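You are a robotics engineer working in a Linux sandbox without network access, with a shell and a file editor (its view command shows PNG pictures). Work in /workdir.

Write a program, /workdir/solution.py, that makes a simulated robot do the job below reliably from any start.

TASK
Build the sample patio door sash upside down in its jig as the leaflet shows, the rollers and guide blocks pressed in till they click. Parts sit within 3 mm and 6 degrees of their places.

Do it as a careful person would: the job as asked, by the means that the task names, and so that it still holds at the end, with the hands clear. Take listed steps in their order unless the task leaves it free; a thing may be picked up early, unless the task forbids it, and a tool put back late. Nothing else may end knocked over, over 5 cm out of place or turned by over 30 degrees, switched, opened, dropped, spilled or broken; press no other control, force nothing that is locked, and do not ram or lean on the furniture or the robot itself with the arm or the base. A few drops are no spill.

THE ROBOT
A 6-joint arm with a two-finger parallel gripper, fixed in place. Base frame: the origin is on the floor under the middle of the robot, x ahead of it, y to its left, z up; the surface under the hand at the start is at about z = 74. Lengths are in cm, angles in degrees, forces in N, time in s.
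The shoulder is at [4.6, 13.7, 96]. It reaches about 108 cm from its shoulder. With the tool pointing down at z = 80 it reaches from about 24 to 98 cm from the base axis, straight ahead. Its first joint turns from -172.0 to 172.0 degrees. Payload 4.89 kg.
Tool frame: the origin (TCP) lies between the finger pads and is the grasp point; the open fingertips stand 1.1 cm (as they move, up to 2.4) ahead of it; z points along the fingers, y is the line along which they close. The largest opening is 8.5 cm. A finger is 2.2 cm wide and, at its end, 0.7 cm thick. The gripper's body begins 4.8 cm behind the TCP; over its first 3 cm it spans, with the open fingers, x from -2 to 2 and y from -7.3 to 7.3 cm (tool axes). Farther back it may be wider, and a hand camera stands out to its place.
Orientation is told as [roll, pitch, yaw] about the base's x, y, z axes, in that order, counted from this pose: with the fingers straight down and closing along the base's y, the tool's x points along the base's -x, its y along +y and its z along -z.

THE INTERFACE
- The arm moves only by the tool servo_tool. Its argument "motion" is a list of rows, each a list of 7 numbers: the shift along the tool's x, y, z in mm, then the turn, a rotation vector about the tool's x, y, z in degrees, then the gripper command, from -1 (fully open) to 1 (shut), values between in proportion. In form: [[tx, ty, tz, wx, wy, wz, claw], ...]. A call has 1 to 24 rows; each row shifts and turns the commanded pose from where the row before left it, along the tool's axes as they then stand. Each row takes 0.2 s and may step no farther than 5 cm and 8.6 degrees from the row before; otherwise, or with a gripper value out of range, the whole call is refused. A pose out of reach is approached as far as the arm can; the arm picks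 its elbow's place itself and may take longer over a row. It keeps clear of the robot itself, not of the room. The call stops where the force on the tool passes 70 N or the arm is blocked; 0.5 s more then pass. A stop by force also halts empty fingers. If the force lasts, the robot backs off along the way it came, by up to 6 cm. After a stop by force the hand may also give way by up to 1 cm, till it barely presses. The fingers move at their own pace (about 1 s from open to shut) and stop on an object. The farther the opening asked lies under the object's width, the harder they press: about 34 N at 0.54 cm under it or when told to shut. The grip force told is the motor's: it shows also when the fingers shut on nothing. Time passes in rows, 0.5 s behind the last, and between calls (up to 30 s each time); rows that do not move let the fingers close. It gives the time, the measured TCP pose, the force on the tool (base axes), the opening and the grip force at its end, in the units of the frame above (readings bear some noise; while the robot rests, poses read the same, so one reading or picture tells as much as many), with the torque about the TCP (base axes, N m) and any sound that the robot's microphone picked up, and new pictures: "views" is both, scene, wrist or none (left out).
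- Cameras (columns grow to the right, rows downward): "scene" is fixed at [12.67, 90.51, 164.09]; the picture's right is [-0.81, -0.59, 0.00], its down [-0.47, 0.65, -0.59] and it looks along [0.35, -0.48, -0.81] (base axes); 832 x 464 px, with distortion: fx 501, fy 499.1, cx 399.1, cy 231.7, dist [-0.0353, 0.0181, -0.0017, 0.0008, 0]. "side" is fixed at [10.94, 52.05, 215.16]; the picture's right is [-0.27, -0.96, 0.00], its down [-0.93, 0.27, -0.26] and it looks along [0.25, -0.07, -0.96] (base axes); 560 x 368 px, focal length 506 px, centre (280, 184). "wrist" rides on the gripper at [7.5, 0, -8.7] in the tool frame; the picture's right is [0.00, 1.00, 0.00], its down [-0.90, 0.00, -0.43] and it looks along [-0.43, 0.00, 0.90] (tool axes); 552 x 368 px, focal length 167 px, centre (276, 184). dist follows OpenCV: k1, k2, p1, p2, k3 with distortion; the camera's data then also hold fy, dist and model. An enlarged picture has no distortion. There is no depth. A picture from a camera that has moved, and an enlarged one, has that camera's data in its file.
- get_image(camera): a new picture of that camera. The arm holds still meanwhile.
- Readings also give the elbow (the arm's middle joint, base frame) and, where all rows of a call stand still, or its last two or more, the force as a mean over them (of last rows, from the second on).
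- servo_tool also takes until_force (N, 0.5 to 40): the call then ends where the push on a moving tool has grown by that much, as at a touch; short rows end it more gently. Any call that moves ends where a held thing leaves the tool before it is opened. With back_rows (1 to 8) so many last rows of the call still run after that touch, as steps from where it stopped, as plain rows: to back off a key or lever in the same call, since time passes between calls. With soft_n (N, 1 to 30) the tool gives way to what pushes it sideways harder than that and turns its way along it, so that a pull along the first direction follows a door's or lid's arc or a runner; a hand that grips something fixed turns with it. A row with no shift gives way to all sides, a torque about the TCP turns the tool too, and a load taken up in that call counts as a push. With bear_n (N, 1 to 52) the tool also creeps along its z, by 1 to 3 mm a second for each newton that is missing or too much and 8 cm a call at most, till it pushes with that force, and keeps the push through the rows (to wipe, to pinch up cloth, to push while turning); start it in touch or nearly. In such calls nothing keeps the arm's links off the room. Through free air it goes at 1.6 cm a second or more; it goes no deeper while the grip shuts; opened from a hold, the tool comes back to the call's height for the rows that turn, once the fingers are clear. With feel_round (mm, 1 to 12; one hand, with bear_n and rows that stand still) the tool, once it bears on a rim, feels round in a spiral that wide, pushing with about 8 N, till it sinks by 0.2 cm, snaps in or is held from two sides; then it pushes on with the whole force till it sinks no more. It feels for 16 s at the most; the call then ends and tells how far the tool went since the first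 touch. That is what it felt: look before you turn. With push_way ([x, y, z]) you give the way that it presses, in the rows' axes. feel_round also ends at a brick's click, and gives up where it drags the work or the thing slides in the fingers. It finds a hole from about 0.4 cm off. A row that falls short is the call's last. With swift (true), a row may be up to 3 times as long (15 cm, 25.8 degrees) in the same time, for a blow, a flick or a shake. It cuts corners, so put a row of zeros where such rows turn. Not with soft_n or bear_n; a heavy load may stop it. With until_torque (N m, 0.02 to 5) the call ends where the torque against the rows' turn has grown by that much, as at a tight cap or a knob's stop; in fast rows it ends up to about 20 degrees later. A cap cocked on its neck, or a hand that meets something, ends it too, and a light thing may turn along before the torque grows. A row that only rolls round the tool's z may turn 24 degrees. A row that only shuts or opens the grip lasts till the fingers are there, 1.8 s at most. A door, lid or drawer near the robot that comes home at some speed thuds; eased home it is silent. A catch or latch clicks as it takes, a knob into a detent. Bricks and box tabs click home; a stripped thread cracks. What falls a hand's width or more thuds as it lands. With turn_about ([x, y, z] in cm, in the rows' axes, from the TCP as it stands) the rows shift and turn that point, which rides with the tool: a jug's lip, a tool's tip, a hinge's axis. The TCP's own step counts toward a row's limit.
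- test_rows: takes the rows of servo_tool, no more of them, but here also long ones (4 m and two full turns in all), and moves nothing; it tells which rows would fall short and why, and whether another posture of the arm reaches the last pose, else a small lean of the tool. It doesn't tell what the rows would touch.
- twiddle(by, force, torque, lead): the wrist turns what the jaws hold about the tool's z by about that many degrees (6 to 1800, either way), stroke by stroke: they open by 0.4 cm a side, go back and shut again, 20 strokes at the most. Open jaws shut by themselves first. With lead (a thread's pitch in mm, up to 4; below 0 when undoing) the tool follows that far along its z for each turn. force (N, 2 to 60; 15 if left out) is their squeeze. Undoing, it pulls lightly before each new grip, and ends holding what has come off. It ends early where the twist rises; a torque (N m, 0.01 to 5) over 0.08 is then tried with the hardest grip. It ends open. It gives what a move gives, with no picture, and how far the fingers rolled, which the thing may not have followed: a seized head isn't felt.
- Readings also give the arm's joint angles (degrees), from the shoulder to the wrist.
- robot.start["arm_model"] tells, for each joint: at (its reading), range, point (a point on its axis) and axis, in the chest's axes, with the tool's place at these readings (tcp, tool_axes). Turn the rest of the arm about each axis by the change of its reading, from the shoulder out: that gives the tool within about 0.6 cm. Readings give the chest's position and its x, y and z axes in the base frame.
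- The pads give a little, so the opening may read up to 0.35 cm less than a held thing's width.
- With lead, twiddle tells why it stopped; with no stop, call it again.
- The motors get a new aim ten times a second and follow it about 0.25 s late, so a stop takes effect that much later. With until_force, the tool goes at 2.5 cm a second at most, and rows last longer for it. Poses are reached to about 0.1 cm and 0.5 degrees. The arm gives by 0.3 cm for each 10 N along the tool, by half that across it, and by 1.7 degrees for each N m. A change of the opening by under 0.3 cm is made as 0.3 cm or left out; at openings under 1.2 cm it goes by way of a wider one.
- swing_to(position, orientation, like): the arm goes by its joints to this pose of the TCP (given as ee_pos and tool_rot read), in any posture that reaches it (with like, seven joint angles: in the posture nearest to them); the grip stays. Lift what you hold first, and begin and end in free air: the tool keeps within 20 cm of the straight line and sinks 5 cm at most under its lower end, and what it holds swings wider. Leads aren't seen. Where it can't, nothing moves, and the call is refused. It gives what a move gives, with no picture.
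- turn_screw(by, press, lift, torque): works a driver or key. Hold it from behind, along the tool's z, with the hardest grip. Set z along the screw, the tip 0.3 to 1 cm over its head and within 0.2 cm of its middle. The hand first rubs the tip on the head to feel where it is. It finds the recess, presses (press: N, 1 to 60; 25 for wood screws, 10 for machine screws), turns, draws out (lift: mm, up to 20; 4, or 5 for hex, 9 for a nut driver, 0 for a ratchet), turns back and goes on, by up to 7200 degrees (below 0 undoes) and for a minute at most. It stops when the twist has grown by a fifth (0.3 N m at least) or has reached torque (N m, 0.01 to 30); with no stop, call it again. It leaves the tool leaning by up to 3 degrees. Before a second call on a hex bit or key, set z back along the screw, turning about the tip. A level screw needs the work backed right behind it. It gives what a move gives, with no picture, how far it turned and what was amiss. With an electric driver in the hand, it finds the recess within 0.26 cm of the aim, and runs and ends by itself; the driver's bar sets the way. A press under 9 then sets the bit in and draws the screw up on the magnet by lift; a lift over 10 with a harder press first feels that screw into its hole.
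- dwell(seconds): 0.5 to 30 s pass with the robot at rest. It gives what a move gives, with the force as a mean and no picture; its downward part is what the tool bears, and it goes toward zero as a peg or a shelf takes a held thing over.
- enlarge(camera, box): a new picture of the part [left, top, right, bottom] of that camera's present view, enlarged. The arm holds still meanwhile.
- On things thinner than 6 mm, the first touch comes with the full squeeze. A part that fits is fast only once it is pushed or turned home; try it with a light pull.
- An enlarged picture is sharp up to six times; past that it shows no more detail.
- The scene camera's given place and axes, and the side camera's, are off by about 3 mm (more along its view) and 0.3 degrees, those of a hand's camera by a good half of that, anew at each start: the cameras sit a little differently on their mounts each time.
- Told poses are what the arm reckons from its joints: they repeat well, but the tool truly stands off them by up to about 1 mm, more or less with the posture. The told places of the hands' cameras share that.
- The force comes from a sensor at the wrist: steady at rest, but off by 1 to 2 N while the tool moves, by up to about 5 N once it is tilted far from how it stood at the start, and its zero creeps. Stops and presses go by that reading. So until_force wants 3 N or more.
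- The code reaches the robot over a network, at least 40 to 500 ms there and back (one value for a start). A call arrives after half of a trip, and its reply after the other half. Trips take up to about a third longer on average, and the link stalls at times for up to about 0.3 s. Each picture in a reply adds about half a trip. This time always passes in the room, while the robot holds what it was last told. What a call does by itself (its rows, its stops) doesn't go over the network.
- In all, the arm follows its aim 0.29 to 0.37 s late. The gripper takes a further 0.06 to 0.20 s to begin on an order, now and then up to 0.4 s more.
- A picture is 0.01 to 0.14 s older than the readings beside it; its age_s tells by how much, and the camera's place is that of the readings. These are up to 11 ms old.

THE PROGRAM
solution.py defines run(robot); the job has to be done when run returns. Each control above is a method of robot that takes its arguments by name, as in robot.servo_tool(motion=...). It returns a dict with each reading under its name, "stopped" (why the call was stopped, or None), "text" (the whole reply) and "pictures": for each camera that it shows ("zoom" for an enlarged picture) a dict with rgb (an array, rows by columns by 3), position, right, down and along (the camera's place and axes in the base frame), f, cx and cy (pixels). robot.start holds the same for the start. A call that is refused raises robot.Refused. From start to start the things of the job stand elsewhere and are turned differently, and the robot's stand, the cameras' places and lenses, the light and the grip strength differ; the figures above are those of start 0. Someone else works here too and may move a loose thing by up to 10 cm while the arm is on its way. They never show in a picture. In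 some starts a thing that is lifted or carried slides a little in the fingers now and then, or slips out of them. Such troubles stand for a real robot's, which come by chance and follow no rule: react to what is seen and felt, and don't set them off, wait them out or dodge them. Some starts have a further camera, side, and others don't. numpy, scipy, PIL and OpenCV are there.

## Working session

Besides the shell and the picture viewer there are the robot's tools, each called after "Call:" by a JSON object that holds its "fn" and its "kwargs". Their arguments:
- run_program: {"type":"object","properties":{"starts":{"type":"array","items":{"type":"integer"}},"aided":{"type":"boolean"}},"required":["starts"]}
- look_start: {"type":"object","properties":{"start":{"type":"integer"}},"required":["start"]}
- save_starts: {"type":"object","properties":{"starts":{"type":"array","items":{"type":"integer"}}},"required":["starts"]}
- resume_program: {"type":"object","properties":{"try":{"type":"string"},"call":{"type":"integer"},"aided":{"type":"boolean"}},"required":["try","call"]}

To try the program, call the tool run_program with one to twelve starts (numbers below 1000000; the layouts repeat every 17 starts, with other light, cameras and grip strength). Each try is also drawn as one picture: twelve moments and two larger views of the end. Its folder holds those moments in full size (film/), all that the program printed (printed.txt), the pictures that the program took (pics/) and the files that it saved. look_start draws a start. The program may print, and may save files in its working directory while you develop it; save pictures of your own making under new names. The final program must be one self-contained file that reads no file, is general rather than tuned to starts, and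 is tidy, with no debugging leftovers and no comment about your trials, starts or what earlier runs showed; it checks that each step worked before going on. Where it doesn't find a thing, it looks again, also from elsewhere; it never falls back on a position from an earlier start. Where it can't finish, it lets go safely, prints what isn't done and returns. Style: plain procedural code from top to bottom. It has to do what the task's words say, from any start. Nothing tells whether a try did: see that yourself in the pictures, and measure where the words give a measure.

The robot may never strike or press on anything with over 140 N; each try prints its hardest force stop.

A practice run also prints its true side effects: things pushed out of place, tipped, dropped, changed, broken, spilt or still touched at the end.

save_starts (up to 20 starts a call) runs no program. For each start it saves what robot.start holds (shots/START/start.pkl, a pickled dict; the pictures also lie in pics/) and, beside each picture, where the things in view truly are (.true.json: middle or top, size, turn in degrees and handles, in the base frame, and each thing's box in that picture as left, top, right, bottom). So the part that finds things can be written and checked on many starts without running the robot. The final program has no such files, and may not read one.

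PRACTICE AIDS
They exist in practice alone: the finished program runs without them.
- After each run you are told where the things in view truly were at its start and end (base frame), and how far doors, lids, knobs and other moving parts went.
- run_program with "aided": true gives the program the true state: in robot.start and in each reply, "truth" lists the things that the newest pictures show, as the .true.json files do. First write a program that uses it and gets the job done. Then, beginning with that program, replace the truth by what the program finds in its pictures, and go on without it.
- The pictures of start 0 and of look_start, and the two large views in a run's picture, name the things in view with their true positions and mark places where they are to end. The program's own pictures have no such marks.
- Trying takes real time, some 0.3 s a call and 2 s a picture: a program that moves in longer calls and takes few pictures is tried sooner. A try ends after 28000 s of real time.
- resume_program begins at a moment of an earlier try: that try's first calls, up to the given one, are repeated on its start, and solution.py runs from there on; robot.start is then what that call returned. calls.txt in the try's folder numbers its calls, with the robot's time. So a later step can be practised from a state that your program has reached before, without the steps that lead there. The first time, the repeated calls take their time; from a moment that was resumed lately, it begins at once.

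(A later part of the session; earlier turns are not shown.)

```bash
cd /workdir && ls && wc -l src/*.py dev/*.py && cat src/a_geometry.py src/a_parts.py
```

```text
dev
pics
runs
shots
solution.py
src
start0
   144 src/a_geometry.py
    86 src/a_parts.py
   238 src/b_arm.py
   173 src/c_vision.py
   467 src/d_survey.py
   208 src/e_grasp.py
   497 src/f_task.py
    45 dev/base.py
    80 dev/base2.py
    16 dev/bench0.py
     9 dev/build.py
    91 dev/fitlib.py
    53 dev/hooks.py
    49 dev/lib.py
    12 dev/m_a.py
    28 dev/m_b.py
    10 dev/m_c.py
    10 dev/m_cal.py
    39 dev/m_common.py
    12 dev/m_d.py
    33 dev/m_drop.py
     7 dev/m_drop1.py
    15 dev/m_res.py
     4 dev/m_survey.py
    12 dev/mont.py
    41 dev/ortho.py
    16 dev/pic.py
    11 dev/seeat.py
     4 dev/t1.py
    30 dev/t2.py
    21 dev/t3.py
     9 dev/t4.py
    13 dev/t5.py
    17 dev/t6.py
    20 dev/t7.py
    23 dev/t8.py
    15 dev/t9.py
  2558 total
"""Builds the sample patio door sash upside down in its jig.

Lengths are in cm, angles in degrees. A pose is a 4 x 4 matrix. A box is a pose whose
axes are scaled by the box's half sizes.
"""
import functools
import itertools
from types import SimpleNamespace as Record

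import cv2
import numpy as np
from numpy.linalg import inv, norm
from scipy.ndimage import gaussian_filter1d
from scipy.spatial.transform import Rotation

robot = None
arm = Record()
world = Record()


class Trouble(Exception):
    """A step did not go as planned."""


# ---------------------------------------------------------------- geometry

def frame(position=(0, 0, 0), turn=(0, 0, 0)):
    pose = np.eye(4)
    pose[:3, :3] = cv2.Rodrigues(np.radians(turn))[0]
    pose[:3, 3] = position
    return pose


def turned(x=0, y=0, z=0):
    return frame(turn=(x, y, z))


def raised(pose, height):
    return frame((0, 0, height)) @ pose


def apply(pose, points):
    return np.asarray(points, float) @ pose[:3, :3].T + pose[:3, 3]


def unit(vectors):
    return vectors / np.maximum(norm(vectors, axis=-1, keepdims=True), 1e-9)


def turn_of(pose):
    return Rotation.from_matrix(pose[:3, :3]).as_rotvec(degrees=True)


def apart(a, b):
    """Distance and angle between two poses."""
    return np.array([norm(a[:3, 3] - b[:3, 3]), norm(turn_of(inv(a) @ b))])


def level(pose, height):
    """A pose stood upright at a height, with the heading of its x."""
    return frame((*pose[:2, 3], height), (0, 0, np.degrees(np.arctan2(pose[1, 0], pose[0, 0]))))


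def box(x, y, z):
    low, high = np.array([x, y, z], float).T
    return frame((low + high) / 2) * [*np.abs(high - low) / 2, 1]


def extent(boxes):
    return np.abs(boxes[..., :3, 0]) + np.abs(boxes[..., :3, 1]) + np.abs(boxes[..., :3, 2])


def lowest(boxes):
    return (boxes[..., 2, 3] - extent(boxes)[..., 2]).min(-1)


def clearance(groups, obstacles, enough=4.0):
    """The least gap between each group of boxes and the obstacles, by separating axes."""
    least = np.full(len(groups), float(enough))
    middles, reaches = groups[..., :3, 3].transpose(2, 0, 1), extent(groups).transpose(2, 0, 1) + enough
    lows, highs = middles - reaches, middles + reaches
    for obstacle, half in zip(obstacles, extent(obstacles)):
        low, high = (obstacle[:3, 3] + sign * half for sign in (-1, 1))
        near = (lows[2] < high[2]) & (lows[1] < high[1]) & (highs[1] > low[1]) & (lows[0] < high[0]) & (highs[0] > low[0])
        group, member = np.nonzero(near & (highs[2] > low[2]))
        if not len(group):
            continue
        size = norm(obstacle[:3, :3], axis=0)
        local = (inv(obstacle / [*size, 1]) @ groups[group, member])[:, :3].transpose(2, 1, 0)
        edges, offset = local[:3], local[3]
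        crossed = [np.array([0 * e[0], e[2], -e[1]]) for e in edges] + [np.array([e[2], 0 * e[0], -e[0]]) for e in edges]
        axes = np.array([*np.eye(3)[:, :, None] + 0 * offset, *edges, *crossed, *[np.array([e[1], -e[0], 0 * e[0]]) for e in edges]])
        spans = np.abs(np.einsum('akn,ekn->ean', axes, local))
        lengths = np.sqrt(np.einsum('akn,akn->an', axes, axes))
        gaps = (spans[3] - spans[0] - spans[1] - spans[2] - np.einsum('akn,k->an', np.abs(axes), size) - 1e-6) / (lengths + 1e-12)
        np.minimum.at(least, group, gaps.max(0))
    return least


# ---------------------------------------------------------------- shapes
# A shape has edges (two ends and the normals of the two faces that meet there)
# and convex solids (sets of half spaces) that hide what lies behind them.

def rectangle(half_x, half_y, x=0):
    return np.array([[half_x, half_y], [-half_x, half_y], [-half_x, -half_y], [half_x, -half_y]]) + [x, 0]


def loft(*levels):
    """The convex solid through outlines that are given as (height, outline) from below."""
    rings = [np.c_[outline, np.full(len(outline), z)] for z, outline in levels]
    sides = [unit(np.cross(np.roll(a, -1, 0) - a, b - a)) for a, b in zip(rings, rings[1:])]
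    up = np.tile([0, 0, 1.0], (len(rings[0]), 1))
    faces = [-up, *sides, up]
    edges = [np.stack([r, np.roll(r, -1, 0), faces[i], faces[i + 1]], 1) for i, r in enumerate(rings)]
    edges += [np.stack([a, b, n, np.roll(n, 1, 0)], 1) for a, b, n in zip(rings, rings[1:], sides)]
    normals = np.vstack([*sides, -up[:1], up[:1]])
    return Record(edges=np.vstack(edges), solids=[np.c_[normals, (normals @ np.vstack(rings).T).max(1)]])


def prism(outline, bottom, top):
    return loft((bottom, outline), (top, outline))


def rim(outline, z):
    """The outline of an opening in the face at height z, which looks away from the middle."""
    ring = np.c_[outline, np.full(len(outline), z)]
    normal = np.tile([0, 0, np.sign(z)], (len(ring), 1))
    return Record(edges=np.stack([ring, np.roll(ring, -1, 0), normal, normal], 1), solids=[])


def join(*shapes):
    return Record(edges=np.vstack([s.edges for s in shapes]), solids=[h for s in shapes for h in s.solids])


def moved(shape, pose):
    edges = shape.edges @ pose[:3, :3].T
    edges[:, :2] += pose[:3, 3]
    return Record(edges=edges, solids=[h * [1, 1, 1, -1] @ inv(pose) * [1, 1, 1, -1] for h in shape.solids])


def solid_of(some_box):
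    axes = unit(some_box[:3, :3].T)
    normals = np.vstack([axes, -axes])
    return np.c_[normals, normals @ some_box[:3, 3] + np.tile(norm(some_box[:3, :3], axis=0), 2)]


# ---------------------------------------------------------------- the things of the job
# A part's frame lies in its middle, with z up as it stands in the jig.

HALF_TURN = [turned(z=0), turned(z=180)]
QUARTER_TURNS = [turned(z=90 * k) for k in range(4)]
FACES_UP = [turned(x=90 * k) for k in range(4)] + [turned(y=90), turned(y=-90)]
CUBE_TURNS = [frame(turn=turn) for turn in Rotation.create_group('O').as_rotvec(degrees=True)]
SOCKET = 9.9
ROLLER_POCKET = 5.5
HOLDER_FLOOR = 0.8


def kind_of(name, size, shape, colour, alike, boxes=None, bulk=None, opaque=None):
    """alike are the turns that leave a thing looking the same; bulk is the box that has its colour."""
    half = np.array(size) / 2
    whole = box(*zip(-half, half))
    return Record(name=name, half=half, shape=shape, colour=colour, alike=alike,
                  boxes=np.array(boxes or [whole]), bulk=whole if bulk is None else bulk, opaque=opaque or boxes or [whole])


def rail_shape(half_height, *openings):
    sockets = [rectangle(0.83, 0.83, x) for x in (-SOCKET, SOCKET)] + [rectangle(8.83, 0.36)]
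    grooved = -half_height if openings else half_height
    return join(prism(rectangle(11.5, 1.3), -half_height, half_height),
                *[rim(outline, grooved) for outline in sockets], *[rim(outline, half_height) for outline in openings])


def stile_shape():
    notch = [[1.6, -0.365], [1.1, -0.365], [1.1, 0.365], [1.6, 0.365]]
    shape = join(prism(np.vstack([rectangle(1.6, 1.3), notch]), -6, 6), *[rim(rectangle(0.83, 0.83), z) for z in (-6, 6)])
    shape.solids = prism(rectangle(1.6, 1.3), -6, 6).solids
    return shape


def pane_shape():
    shape = join(prism(rectangle(8.7, 6.7), -0.3, 0.3), *[rim(rectangle(7.9, 5.9), z) for z in (-0.3, 0.3)])
    shape.solids = []
    return moved(shape, turned(x=90))


def roller_shape():
    angles = np.radians(np.arange(0, 360, 15))
    wheel = prism(1.7 * np.c_[np.cos(angles), np.sin(angles)], -0.36, 0.36)
    wheel.edges = wheel.edges[:2 * len(angles)]
    body = loft((-1.85, rectangle(2.36, 0.56)), (-1.63, rectangle(2.51, 0.71)), (0.5, rectangle(2.51, 0.71)))
    return join(body, moved(wheel, frame((0, 0, 0.15), (90, 0, 0))))


def jig_shape():
    def block(half_x, half_y, x, y):
        return moved(loft((0.8, rectangle(half_x, half_y)), (2.15, rectangle(half_x, half_y)),
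                          (2.45, rectangle(half_x - 0.2, half_y - 0.2))), frame((x, y, 0)))
    return join(prism(rectangle(14, 4.45), 0, 0.8), *[block(0.71, 2.7, 12.29 * x, 0) for x in (-1, 1)],
                *[block(2.5, 0.7, 8.835 * x, 2.05 * y) for x in (-1, 1) for y in (-1, 1)])


HEAD_RAIL = kind_of('head rail', (23, 2.6, 3.2), rail_shape(1.6), 'dark', HALF_TURN)
ROLLER_RAIL = kind_of('roller rail', (23, 2.6, 4.4), rail_shape(
    2.2, rectangle(1.83, 0.73), *[rectangle(0.71, 0.71, x) for x in (-SOCKET, SOCKET)],
    *[rectangle(2.53, 0.73, x) for x in (-ROLLER_POCKET, ROLLER_POCKET)]), 'dark', HALF_TURN)
PEG = kind_of('corner peg', (1.6, 1.6, 5), loft(
    (-2.5, rectangle(0.64, 0.64)), (-2.22, rectangle(0.8, 0.8)), (2.22, rectangle(0.8, 0.8)), (2.5, rectangle(0.64, 0.64))),
    'white', QUARTER_TURNS + [turn @ turned(x=180) for turn in QUARTER_TURNS])
STILE = kind_of('stile', (3.2, 2.6, 12), stile_shape(), 'dark', [turned(), turned(x=180)])
PANE = kind_of('pane', (17.4, 0.6, 13.4), pane_shape(), 'dark', HALF_TURN + [turn @ turned(x=180) for turn in HALF_TURN],
               opaque=[turn @ bar for turn in (turned(), turned(y=180))
                       for bar in (box((-8.7, 8.7), (-0.3, 0.3), (5.9, 6.7)), box((7.9, 8.7), (-0.3, 0.3), (-6.7, 6.7)))])
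ROLLER_BOXES = [box((-2.5, 2.5), (-0.7, 0.7), (-1.85, 0.5)), box((-1.5, 1.5), (-0.42, 0.42), (0.5, 1.85))]
ROLLER = kind_of('roller', (5, 1.4, 3.7), roller_shape(), 'silver', HALF_TURN, ROLLER_BOXES, ROLLER_BOXES[0])
GUIDE = kind_of('guide block', (2.2, 2.2, 2.2), join(prism(rectangle(0.68, 0.68), -1.1, 0.1), loft(
    (0.1, rectangle(1.1, 1.1)), (0.87, rectangle(1.1, 1.1)), (1.1, rectangle(0.97, 0.97)))), 'dark', QUARTER_TURNS,
    [box((-1.1, 1.1), (-1.1, 1.1), (0.1, 1.1)), box((-0.68, 0.68), (-0.68, 0.68), (-1.1, 0.1))])
SEAL = kind_of('dust seal', (3.6, 1.4, 2.4), join(
    prism(rectangle(1.8, 0.7), -1.2, 0), prism(rectangle(1.67, 0.57), 0, 1.15)), 'grey', HALF_TURN)
JIG_BOXES = [box((-14, 14), (-4.45, 4.45), (0, 0.8)), box((6.3, 13), (-2.75, 2.75), (0, 2.45)),
             box((-13, -6.3), (-2.75, 2.75), (0, 2.45))]
JIG = kind_of('jig', (28, 8.9, 0), jig_shape(), 'wood', HALF_TURN, JIG_BOXES, JIG_BOXES[0])
HOLDER_BOXES = [box((-7, 7), (-3, 3), (0, 0.8)), box((-6, 6), (-1.8, 1.8), (0, 3))]
HOLDER = kind_of('pane holder', (14, 6, 0), join(prism(rectangle(7, 3), 0, 0.8), *[
    prism(rectangle(6, 0.7) + [0, y], 0.8, 3) for y in (-1.1, 1.1)]), 'wood', HALF_TURN, HOLDER_BOXES, HOLDER_BOXES[0])
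LEAFLET = kind_of('leaflet', (0, 42, 0), moved(prism(rectangle(0.1, 21, 0.1), 0, 30.7), turned(y=16)), 'silver', [turned()],
                  [turned(y=16) @ b for b in (box((0, 0.6), (-21, 21), (0, 30.7)), box((0, 12), (-10, 10), (0, 26)))])
STOCK = [(JIG, 1), (HOLDER, 1), (HEAD_RAIL, 1), (ROLLER_RAIL, 1), (PANE, 1), (STILE, 2),
         (PEG, 4), (ROLLER, 2), (GUIDE, 2), (SEAL, 1)]
```

```bash
cd /workdir && cat src/b_arm.py src/c_vision.py
```

```text
# ---------------------------------------------------------------- the arm's geometry

POINTING_DOWN = turned(y=180)
UPPER_ARM, FOREARM, WRIST_ASIDE, WRIST_AHEAD, HAND_LENGTH = 42.5, 39.2, 13.35, 10.0, 24.2
JOINT_LOW = np.array([-165, -90, 14, -60, 25, -170])
JOINT_HIGH = np.array([165, 105, 158, 265, 155, 170])
FULL_OPENING = 8.52


def spin(axis, angles):
    a, b = {'x': (1, 2), 'y': (2, 0), 'z': (0, 1)}[axis]
    poses = np.tile(np.eye(4), (len(angles), 1, 1))
    poses[:, a, a] = poses[:, b, b] = np.cos(np.radians(angles))
    poses[:, b, a] = np.sin(np.radians(angles))
    poses[:, a, b] = -poses[:, b, a]
    return poses


def link_frames(joints):
    """Frames of forearm, first wrist link, second wrist link and tool for rows of joint angles."""
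    j = np.atleast_2d(joints).T
    elbow = frame(arm.shoulder) @ spin('z', j[0]) @ spin('y', j[1]) @ frame((0, 0, UPPER_ARM)) @ spin('y', j[2])
    first = elbow @ frame((0, 0, FOREARM)) @ spin('y', -j[3])
    second = first @ frame((WRIST_AHEAD, WRIST_ASIDE, 0)) @ spin('x', 90 - j[4])
    tool = second @ spin('z', -j[5]) @ frame((0, 0, -HAND_LENGTH)) @ POINTING_DOWN
    return elbow, first, second, tool


def joints_for(poses):
    """Joint angles for tool poses, with the elbow up, and whether each pose is in reach."""
    poses = np.reshape(poses, (-1, 4, 4))
    wrist = poses[:, :3, 3] - HAND_LENGTH * poses[:, :3, 2] - arm.shoulder
    radius = np.sqrt(np.maximum((wrist[:, :2] ** 2).sum(1) - WRIST_ASIDE ** 2, 1))
    pan = np.degrees(np.arctan2(wrist[:, 1], wrist[:, 0]) - np.arctan2(WRIST_ASIDE, radius))
    rest = spin('z', -pan) @ poses @ POINTING_DOWN
    pitch = np.arctan2(rest[:, 0, 2], rest[:, 2, 2])
    roll = np.arcsin(np.clip(-rest[:, 1, 2], -1, 1))
    twist = np.arctan2(rest[:, 1, 0], rest[:, 1, 1])
    out, up = radius - WRIST_AHEAD * np.cos(pitch), wrist[:, 2] + WRIST_AHEAD * np.sin(pitch)
    bend = np.arccos(np.clip((out ** 2 + up ** 2 - UPPER_ARM ** 2 - FOREARM ** 2) / (2 * UPPER_ARM * FOREARM), -1, 1))
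    lean = np.arctan2(out, up) - np.arctan2(FOREARM * np.sin(bend), UPPER_ARM + FOREARM * np.cos(bend))
    joints = np.c_[pan, np.degrees(np.c_[lean, bend, lean + bend - pitch, np.pi / 2 - roll, -twist])]
    return joints, ((joints > JOINT_LOW) & (joints < JOINT_HIGH)).all(1)


def fingertip(opening):
    """How far the fingertips stand ahead of the TCP."""
    return np.sqrt(5.715 ** 2 - (opening / 2 - 0.55) ** 2) - 3.27


@functools.lru_cache(None)
def hand_boxes(opening):
    tip, half = fingertip(opening), opening / 2
    boxes = [box((-2, 2), np.array([-1, 1]) * max(half + 3.2, 6.6), (-10, tip - 6.2)),
             box((-3.9, 3.9), (-4.3, 4.3), (-16, -6.8)),
             box((3, 10.5), (-2, 2), (-14.5, -8.2)),
             box((-7, -3), (-2.5, 2.5), (-14, -6.8))]
    for side in (-1, 1):
        boxes += [box((-1.1, 1.1), side * (half + np.array([0, 0.8])), (tip - 1.9, tip)),
                  box((-1.3, 1.3), side * (half + np.array([0, 1.6])), (tip - 3.6, tip - 1.9)),
                  box((-2, 2), side * (half + np.array([0, 3.1])), (tip - 6.2, tip - 3.6))]
    return np.array(boxes)


def arm_boxes(joints, carried):
    """The boxes of the arm's outer links and of what rides on the tool, for rows of joint angles."""
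    elbow, first, second, tool = link_frames(joints)
    thick = np.array([-4.2, 4.2])
    links = [elbow @ box(thick, (-4.2, 5), (0, FOREARM + 4.2)),
             elbow @ box((-6, 6), (-6, 19), (-6, 12)),
             first @ box(thick, (-6, WRIST_ASIDE + 4.2), thick),
             first @ box((-6, WRIST_AHEAD + 4.2), WRIST_ASIDE + thick, thick),
             second @ box(thick, thick, (-10, 6))]
    return np.concatenate([np.stack(links, 1), tool[:, None] @ carried], 1)


def carried_boxes():
    hand = hand_boxes(arm.opening)
    return np.concatenate([hand, arm.hold @ arm.load.kind.boxes]) if arm.load else hand


def others(*ignored):
    return [thing for thing in world.things if not any(thing is other for other in ignored)]


def obstacles(*ignored):
    return np.concatenate([world.keep_out] + [t.pose @ t.kind.boxes for t in others(arm.load, *ignored)])


# ---------------------------------------------------------------- moving

def told_pose(reply):
    pose = frame(reply['ee_pos'])
    pose[:3, :3] = Rotation.from_euler('xyz', reply['tool_rot'], degrees=True).as_matrix()
    return pose @ POINTING_DOWN


def line(start, end, step):
    """Poses from start to end, at most step apart and within the turn that a row allows."""
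    distance, angle = apart(start, end)
    count = int(max(1, np.ceil(distance / step), np.ceil(angle / 8)))
    change = inv(start) @ end
    return [start @ frame(change[:3, 3] * k / count, turn_of(change) * k / count) for k in range(1, count + 1)]


def send(poses, options):
    """One call of the arm, with a row for each pose. Gives the poses that it passed, back from where it is now."""
    rows, aims = [], [arm.aim]
    for pose in poses:
        change = inv(aims[-1]) @ pose
        shift, turn = np.round(change[:3, 3], 2), np.round(turn_of(change), 1)
        rows.append([float(v) for v in (*shift * 10, *turn, arm.claw)])
        aims.append(aims[-1] @ frame(shift, turn))
    arm.reply = robot.servo_tool(motion=rows, **options)
    arm.opening, arm.aim, arm.told = arm.reply['gripper_width'], aims[-1], told_pose(arm.reply)
    arm.snapped |= any(sound in str(arm.reply.get('heard')) for sound in ('snap', 'click'))
    arm.stopped = arm.reply['stopped'] or ('out of reach' if 'out of reach' in arm.reply['text'] else '')
    if arm.stopped:
        passed = [pose for a, b in zip(aims, aims[1:]) for pose in [a, *line(a, b, 0.1)]]
        nearest = min(passed, key=lambda pose: apart(pose, arm.told) @ [1, 0.1])
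        arm.aim = nearest if (apart(nearest, arm.told) < (0.5, 2)).all() else arm.told
    note('  servo', len(rows), options or '', apart(arm.aim, arm.told), brief(arm.reply))  #DEV
    return aims[::-1]


def follow(poses, **options):
    """Leads the tool through the poses. Tells whether it came to the last."""
    for first in range(0, len(poses), 24):
        way_back = send(poses[first:first + 24], options)
        stopped = arm.stopped
        if arm.load and 'left the tool' in stopped:
            send([arm.aim] * 5, {})
        if arm.load and arm.opening < 0.3:
            world.things = others(arm.load)
            name, arm.load = arm.load.kind.name, None
            raise Trouble(f'the {name} slipped out of the fingers')
        if stopped == 'out of reach':
            raise Trouble('the place is out of reach')
        if stopped:
            return False
        if (apart(arm.aim, arm.told) > (1.2, 4)).any():
            nearest = np.argmin([apart(pose, arm.told) @ [1, 0.1] for pose in way_back])
            send(way_back[1:nearest + 2], {})
            raise Trouble('something is in the way of the arm')
    return True


def move(*poses, step=2.0, **options):
    """Moves along straight lines."""
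    return follow([p for a, b in zip((arm.aim, *poses), poses) for p in line(a, b, step)], **options)


def set_opening(opening):
    arm.claw = float(np.clip(1 - 2 * opening / FULL_OPENING, -1, 1))
    follow([arm.aim])


def settle(pose):
    """Goes to a pose with a last step that is large enough for the arm to follow it exactly."""
    return move(raised(pose, 0.35) @ turned(z=1.5), pose, pose, step=0.9)


def sweep(a, b, step):
    """Joint angles from a to b, so close that the tool moves about step from one to the next."""
    coarse = link_frames(np.linspace(a, b, 5))[3]
    shifts, turns = zip(*map(apart, coarse, coarse[1:]))
    return np.linspace(a, b, 1 + int(max(1, np.ceil(4 * max(max(shifts) / step, max(turns) / (1.8 * step))))))


def fall_risk(places):
    """How bad it is to lose a part at these places: the higher up and the nearer the bench's edge, the worse."""
    x, y, height = np.moveaxis(apply(inv(world.bench), places), -1, 0)
    inside = np.minimum(x + BENCH_DEPTH / 2, BENCH_WIDTH / 2 - np.abs(y))
    return height / 8 * (1 + np.maximum(0.6 * height + 4 - inside, 0) / 3)


def route(start, goal, carried, around):
    """Joint angles at the corners of a clear way between two tool poses, or None. A load is kept low and over the bench."""
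    def room(joints):
        boxes = arm_boxes(joints, carried)
        return np.minimum(clearance(boxes, around), lowest(boxes) - world.top)

    def above(pose):
        inward = unit((arm.shoulder - pose[:3, 3]) * [1, 1, 0])
        shifts = [inward * back + [0, 0, up] for back in (0, 8, 20) for up in (0, 2, 5, 9, 14, 19, 26, 36)]
        shifts += [inward * 3 + [0, side, up] for side in (-5, 5) for up in (3, 10, 22)]
        return [frame(shift) @ pose for shift in shifts]

    loaded = len(carried) > len(hand_boxes(0))
    poses = above(start) + above(goal)
    last = len(poses) // 2
    ways = [(0, a, a, b, last) for a in range(last) for b in range(last, 2 * last)]
    if loaded and goal[2, 3] > start[2, 3] + 10:
        for x, y in itertools.product((-11, 0, 11), (-24, -12, 0, 12, 24)):
            top = frame((x, y, 1.5)) @ goal
            ways += [(0, a, len(poses) + k, len(poses), last) for k in (1, 2, 3, 4) for a in range(k + 1)]
            poses += [top] + [frame((top - start)[:3, 3] * [1, 1, 0] + [0, 0, up]) @ start for up in (2, 5, 9, 14)]
    nodes, reached = joints_for(poses)
    reached[[0, last]] = True
    places, free = link_frames(nodes)[3][:, :3, 3], room(nodes)
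    known = {}

    def clear(a, b, margin):
        if (a, b) not in known:
            joints = sweep(nodes[a], nodes[b], 1.5)
            known[a, b] = room(joints), link_frames(joints)[3][:, :3, 3]
        gaps, spots = known[a, b]
        near_ends = [min(free[end], margin) - 0.3 + 0.15 * norm(spots - places[end], axis=1) for end in (0, last)]
        return (gaps >= np.minimum(margin, np.minimum(*near_ends))).all()

    ways = np.array(ways)[reached[np.array(ways)].all(1)]
    passed = np.linspace(places[ways[:, :-1]], places[ways[:, 1:]], 5)
    costs = (norm(passed[-1] - passed[0], axis=-1) * (1 + loaded * fall_risk(passed).mean(0))).sum(1)
    for margin in (3.0, 1.5, 0.7, 0.15):
        for way in ways[costs.argsort()]:
            legs = [(a, b) for a, b in zip(way, way[1:]) if a != b]
            if all(clear(a, b, margin) for a, b in sorted(legs, key=lambda leg: leg not in known)):
                return [nodes[0]] + [nodes[b] for _, b in legs]
    return None


def travel(goal):
    """Goes to a pose along a clear way; slowly and by feel where it is tight or leads down among the things."""
    carried, around = carried_boxes(), obstacles()
    corners = route(arm.aim, goal, carried, around)
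    if corners is None:
        raise Trouble('no clear way for the arm')
    legs = [sweep(a, b, 3 if arm.load else 4.2) for a, b in zip(corners, corners[1:])]
    joints = np.vstack([corners[0]] + [rows for leg in legs for rows in (leg[1:], leg[-1])])
    boxes = arm_boxes(joints, carried)
    heights = lowest(boxes) - world.top
    wary = (clearance(boxes, around)[1:] < 1.2) | ((heights[1:] < 13) & (np.diff(heights) < -0.3))
    poses = zip(link_frames(joints[1:])[3], wary | np.r_[False, wary[:-1]])
    for slowly, stretch in itertools.groupby(poses, key=lambda item: item[1]):
        if not follow([pose for pose, _ in stretch], **(dict(until_force=12) if slowly else {})):
            raise Trouble('the arm was stopped on its way')


# ---------------------------------------------------------------- pictures

NOMINAL_MOUNT = frame((7.5, 0, -8.75), (0, -25.5, 0)) @ turned(z=90)


def view_of(picture, on_hand):
    """A picture with its camera, the tool's pose and the boxes of the robot that may show in it."""
    told = frame(picture['position'])
    told[:3, :3] = Rotation.from_matrix(np.array([picture[k] for k in ('right', 'down', 'along')]).T).as_matrix()
    tool, hand = told @ inv(NOMINAL_MOUNT) if on_hand else arm.aim, hand_boxes(arm.opening)
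    return Record(image=picture['rgb'].astype('f4'), told=told, on_hand=on_hand, tool=tool,
                  focal=np.array([picture['f'], picture.get('fy', picture['f'])]),
                  centre=np.array([picture['cx'], picture['cy']]) - 0.5, dist=picture.get('dist'),
                  robot=tool @ hand[4:] if on_hand else arm_boxes(joints_for(tool)[0], hand)[0])


def camera_of(view):
    return view.told @ (arm.mount_error if view.on_hand else world.scene_error)


def project(view, points, camera=None):
    camera = camera_of(view) if camera is None else camera
    local = (points - camera[:3, 3]) @ camera[:3, :3]
    flat = local[..., :2] / np.maximum(local[..., 2:], 1e-3)
    if view.dist is not None:
        r2 = (flat ** 2).sum(-1, keepdims=True)
        flat = flat * (1 + view.dist[0] * r2 + view.dist[1] * r2 ** 2)
    return flat * view.focal + view.centre


def sample(image, pixels, outside=np.nan):
    pixels = pixels.astype('f4')
    return cv2.remap(image, pixels[..., 0], pixels[..., 1], cv2.INTER_LINEAR, borderValue=(outside,) * 4)


def enlarged(camera, whole, pixel, zoom):
    size = np.array(whole.image.shape[1::-1])
    half = size / zoom / 2
    pixel = np.clip(pixel, half, size - half)
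    reply = robot.enlarge(camera=camera, box=[int(v) for v in (*pixel - half, *pixel + half)])
    return view_of(reply['pictures']['zoom'], whole.on_hand)


def photo(zoom=1.75, middle=None):
    """An enlarged picture from the hand's camera, around a point or of all ahead of the fingers."""
    whole = arm.whole_view
    pixel = (whole.centre[0], 0) if middle is None else project(whole, np.asarray(middle), arm.aim @ NOMINAL_MOUNT)
    view = enlarged('wrist', whole, pixel, zoom)
    if arm.load:
        arm.load.pose = view.tool @ arm.hold
    return view


def scene_photo(middle, height):
    """An enlarged picture from the fixed camera that takes in a height around a point."""
    whole = world.whole_view
    zoom = len(whole.image) * norm(middle - whole.told[:3, 3]) / whole.focal[0] / height
    return enlarged('scene', whole, project(whole, middle), zoom)


# ---------------------------------------------------------------- fitting shapes to edges

def hidden(points, eye, solids):
    covered = np.zeros(len(points), bool)
    for solid in solids:
        if not len(points) or ((np.vstack([points, eye]) @ solid[:, :3].T).min(0) > solid[:, 3]).any():
            continue
        here, there = points @ solid[:, :3].T - solid[:, 3], solid[:, :3] @ eye - solid[:, 3]
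        cross = here / np.where(np.abs(here - there) < 1e-9, 1e-9, here - there)
        enter = np.where(here > 0, np.where(there > 0, 2, cross), 0).max(1)
        leave = np.where((here <= 0) & (there > 0), cross, 1).min(1)
        covered |= enter < leave
    return covered


def blockers(view, *ignored):
    """The solids that may hide something in a view: the robot and the other things."""
    return np.array([solid_of(b) for b in [*view.robot, *(t.pose @ b for t in others(*ignored) for b in t.kind.opaque)]])


def edge_profiles(view, camera, shape, pose, reach, solids):
    """Spots on the visible edges of a shape, and the picture's contrast across each, within reach."""
    eye = apply(inv(pose), camera[:3, 3])
    scale = view.focal[0] / max((pose[:3, 3] - camera[:3, 3]) @ camera[:3, 2], 5)
    start, end, face, other_face = shape.edges.transpose(1, 0, 2)
    counts = np.maximum(1, np.round(norm(end - start, axis=1) * scale / 7)).astype(int)
    edge = np.repeat(np.arange(len(counts)), counts)
    piece = (end - start)[edge] / counts[edge, None]
    spots = start[edge] + piece * (np.arange(len(edge)) - np.repeat(np.cumsum(counts) - counts, counts) + 0.5)[:, None]
    rays = unit(eye - spots)
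    pixels = project(view, apply(pose, spots), camera)
    along = project(view, apply(pose, spots + 0.4 * piece), camera) - pixels
    seen = np.maximum((rays * face[edge]).sum(1), (rays * other_face[edge]).sum(1)) > 0.03
    seen &= ((pixels > 4) & (pixels < np.array(view.image.shape[1::-1]) - 5)).all(1) & (norm(along, axis=1) > 0.6)
    outside = (spots + 0.02 * (face + other_face)[edge])[seen]
    seen[seen] = ~hidden(outside, eye, shape.solids) & ~hidden(apply(pose, outside), camera[:3, 3], solids)
    if not seen.any():
        return None
    pixels, along = pixels[seen], along[seen]
    across = unit(along)[:, ::-1] * [1, -1]
    reach = max(reach * scale, 1.5)
    offsets = np.arange(-np.ceil(reach) - 3, np.ceil(reach) + 3.1, 0.5)
    strip = (pixels[:, None, None] + offsets[:, None, None] * across[:, None, None]
             + np.linspace(-1, 1, 5)[:, None] * along[:, None, None])
    strip = np.clip(strip, 0, np.array(view.image.shape[1::-1]) - 1.01).reshape(len(pixels), -1, 2)
    colours = sample(view.image, strip, 0).reshape(len(pixels), -1, 5, 3).mean(2)
    contrast = 2 * norm(gaussian_filter1d(colours, 1.6, axis=1, order=1), axis=2)
    return Record(spots=spots[seen], pixels=pixels, across=across, offsets=offsets, contrast=contrast, reach=reach)


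def match_edges(view, camera, shape, pose, reach, solids):
    """Adds to the profiles where the nearest clear edge of the picture lies, and how sure that is."""
    found = edge_profiles(view, camera, shape, pose, reach, solids)
    if found is None:
        return None
    contrast, offsets = found.contrast, found.offsets[1:-1]
    peaks = (contrast[:, 1:-1] >= contrast[:, :-2]) & (contrast[:, 1:-1] > contrast[:, 2:]) & (np.abs(offsets) <= found.reach)
    scores = peaks * contrast[:, 1:-1] ** 0.6 * np.exp(-1.2 * (offsets / found.reach) ** 2)
    best, rows = scores.argmax(1), np.arange(len(scores))
    before, peak, after = (contrast[rows, best + k] for k in range(3))
    offset = offsets[best] + 0.25 * (before - after) / np.minimum(before - 2 * peak + after, -1e-6)
    found.weight = (scores.max(1) > 0) * peak ** 2 / (peak ** 2 + 5 ** 2)
    found.pixels = found.pixels + np.where(found.weight > 0, offset, 0)[:, None] * found.across
    return found


def fit_edges(layout, spread, reaches, guess=0):
    """Finds the values that make shapes fit the edges in pictures.

    layout(values) lists (view, camera, shape, pose, hiding solids); spread is how far each
    value may be from zero. Gives the values, and for each spot on the edges how well it then fits.
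    """
    spread = np.array(spread, float)
    values = np.zeros(len(spread)) + guess
    for reach in reaches:
        matches = [match_edges(*item[:4], reach, item[4]) for item in layout(values)]
        if not any(matches):
            return values, np.zeros(1)

        def misses(trial):
            return np.concatenate([((project(view, apply(pose, m.spots), camera) - m.pixels) * m.across).sum(1)
                                   for (view, camera, _, pose, _), m in zip(layout(trial), matches) if m])

        sure = np.concatenate([m.weight for m in matches if m])
        tolerance = np.concatenate([np.full(len(m.weight), max(0.2 * m.reach, 0.5)) for m in matches if m])
        miss = misses(values)
        slopes = np.stack([(misses(values + 1e-3 * d) - miss) / 1e-3 for d in np.eye(len(values))], 1)
        change = 0 * values
        for widen in (4, 3, 2, 1, 1, 1, 1):
            weight = sure / (1 + ((miss + slopes @ change) / (widen * tolerance)) ** 2)
            change = -np.linalg.solve(slopes.T @ (slopes * weight[:, None]) + np.diag(spread ** -2),
                                      slopes.T @ (weight * miss) + values / spread ** 2)
        values = values + change
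    return values, sure * np.exp(-(miss + slopes @ change) ** 2 / 2)


def fit_pose(thing, pose, views, spread, reaches, pivot=None):
    """Refines the pose of a thing; spread is its freedom along and about the axes of the pivot or the room."""
    pivot = frame(pose[:3, 3]) if pivot is None else pivot
    solids = [blockers(view, thing) for view in views]
    free = np.nonzero(spread)[0]

    def placed(values):
        full = np.zeros(6)
        full[free] = values
        return pivot @ frame(full[:3], full[3:]) @ inv(pivot) @ pose

    values, fits = fit_edges(
        lambda values: [(v, camera_of(v), thing.kind.shape, placed(values), s) for v, s in zip(views, solids)],
        np.array(spread)[free], reaches)
    return Record(pose=placed(values), quality=fits.mean(), evidence=(fits - 0.3).sum(), count=len(fits))
```

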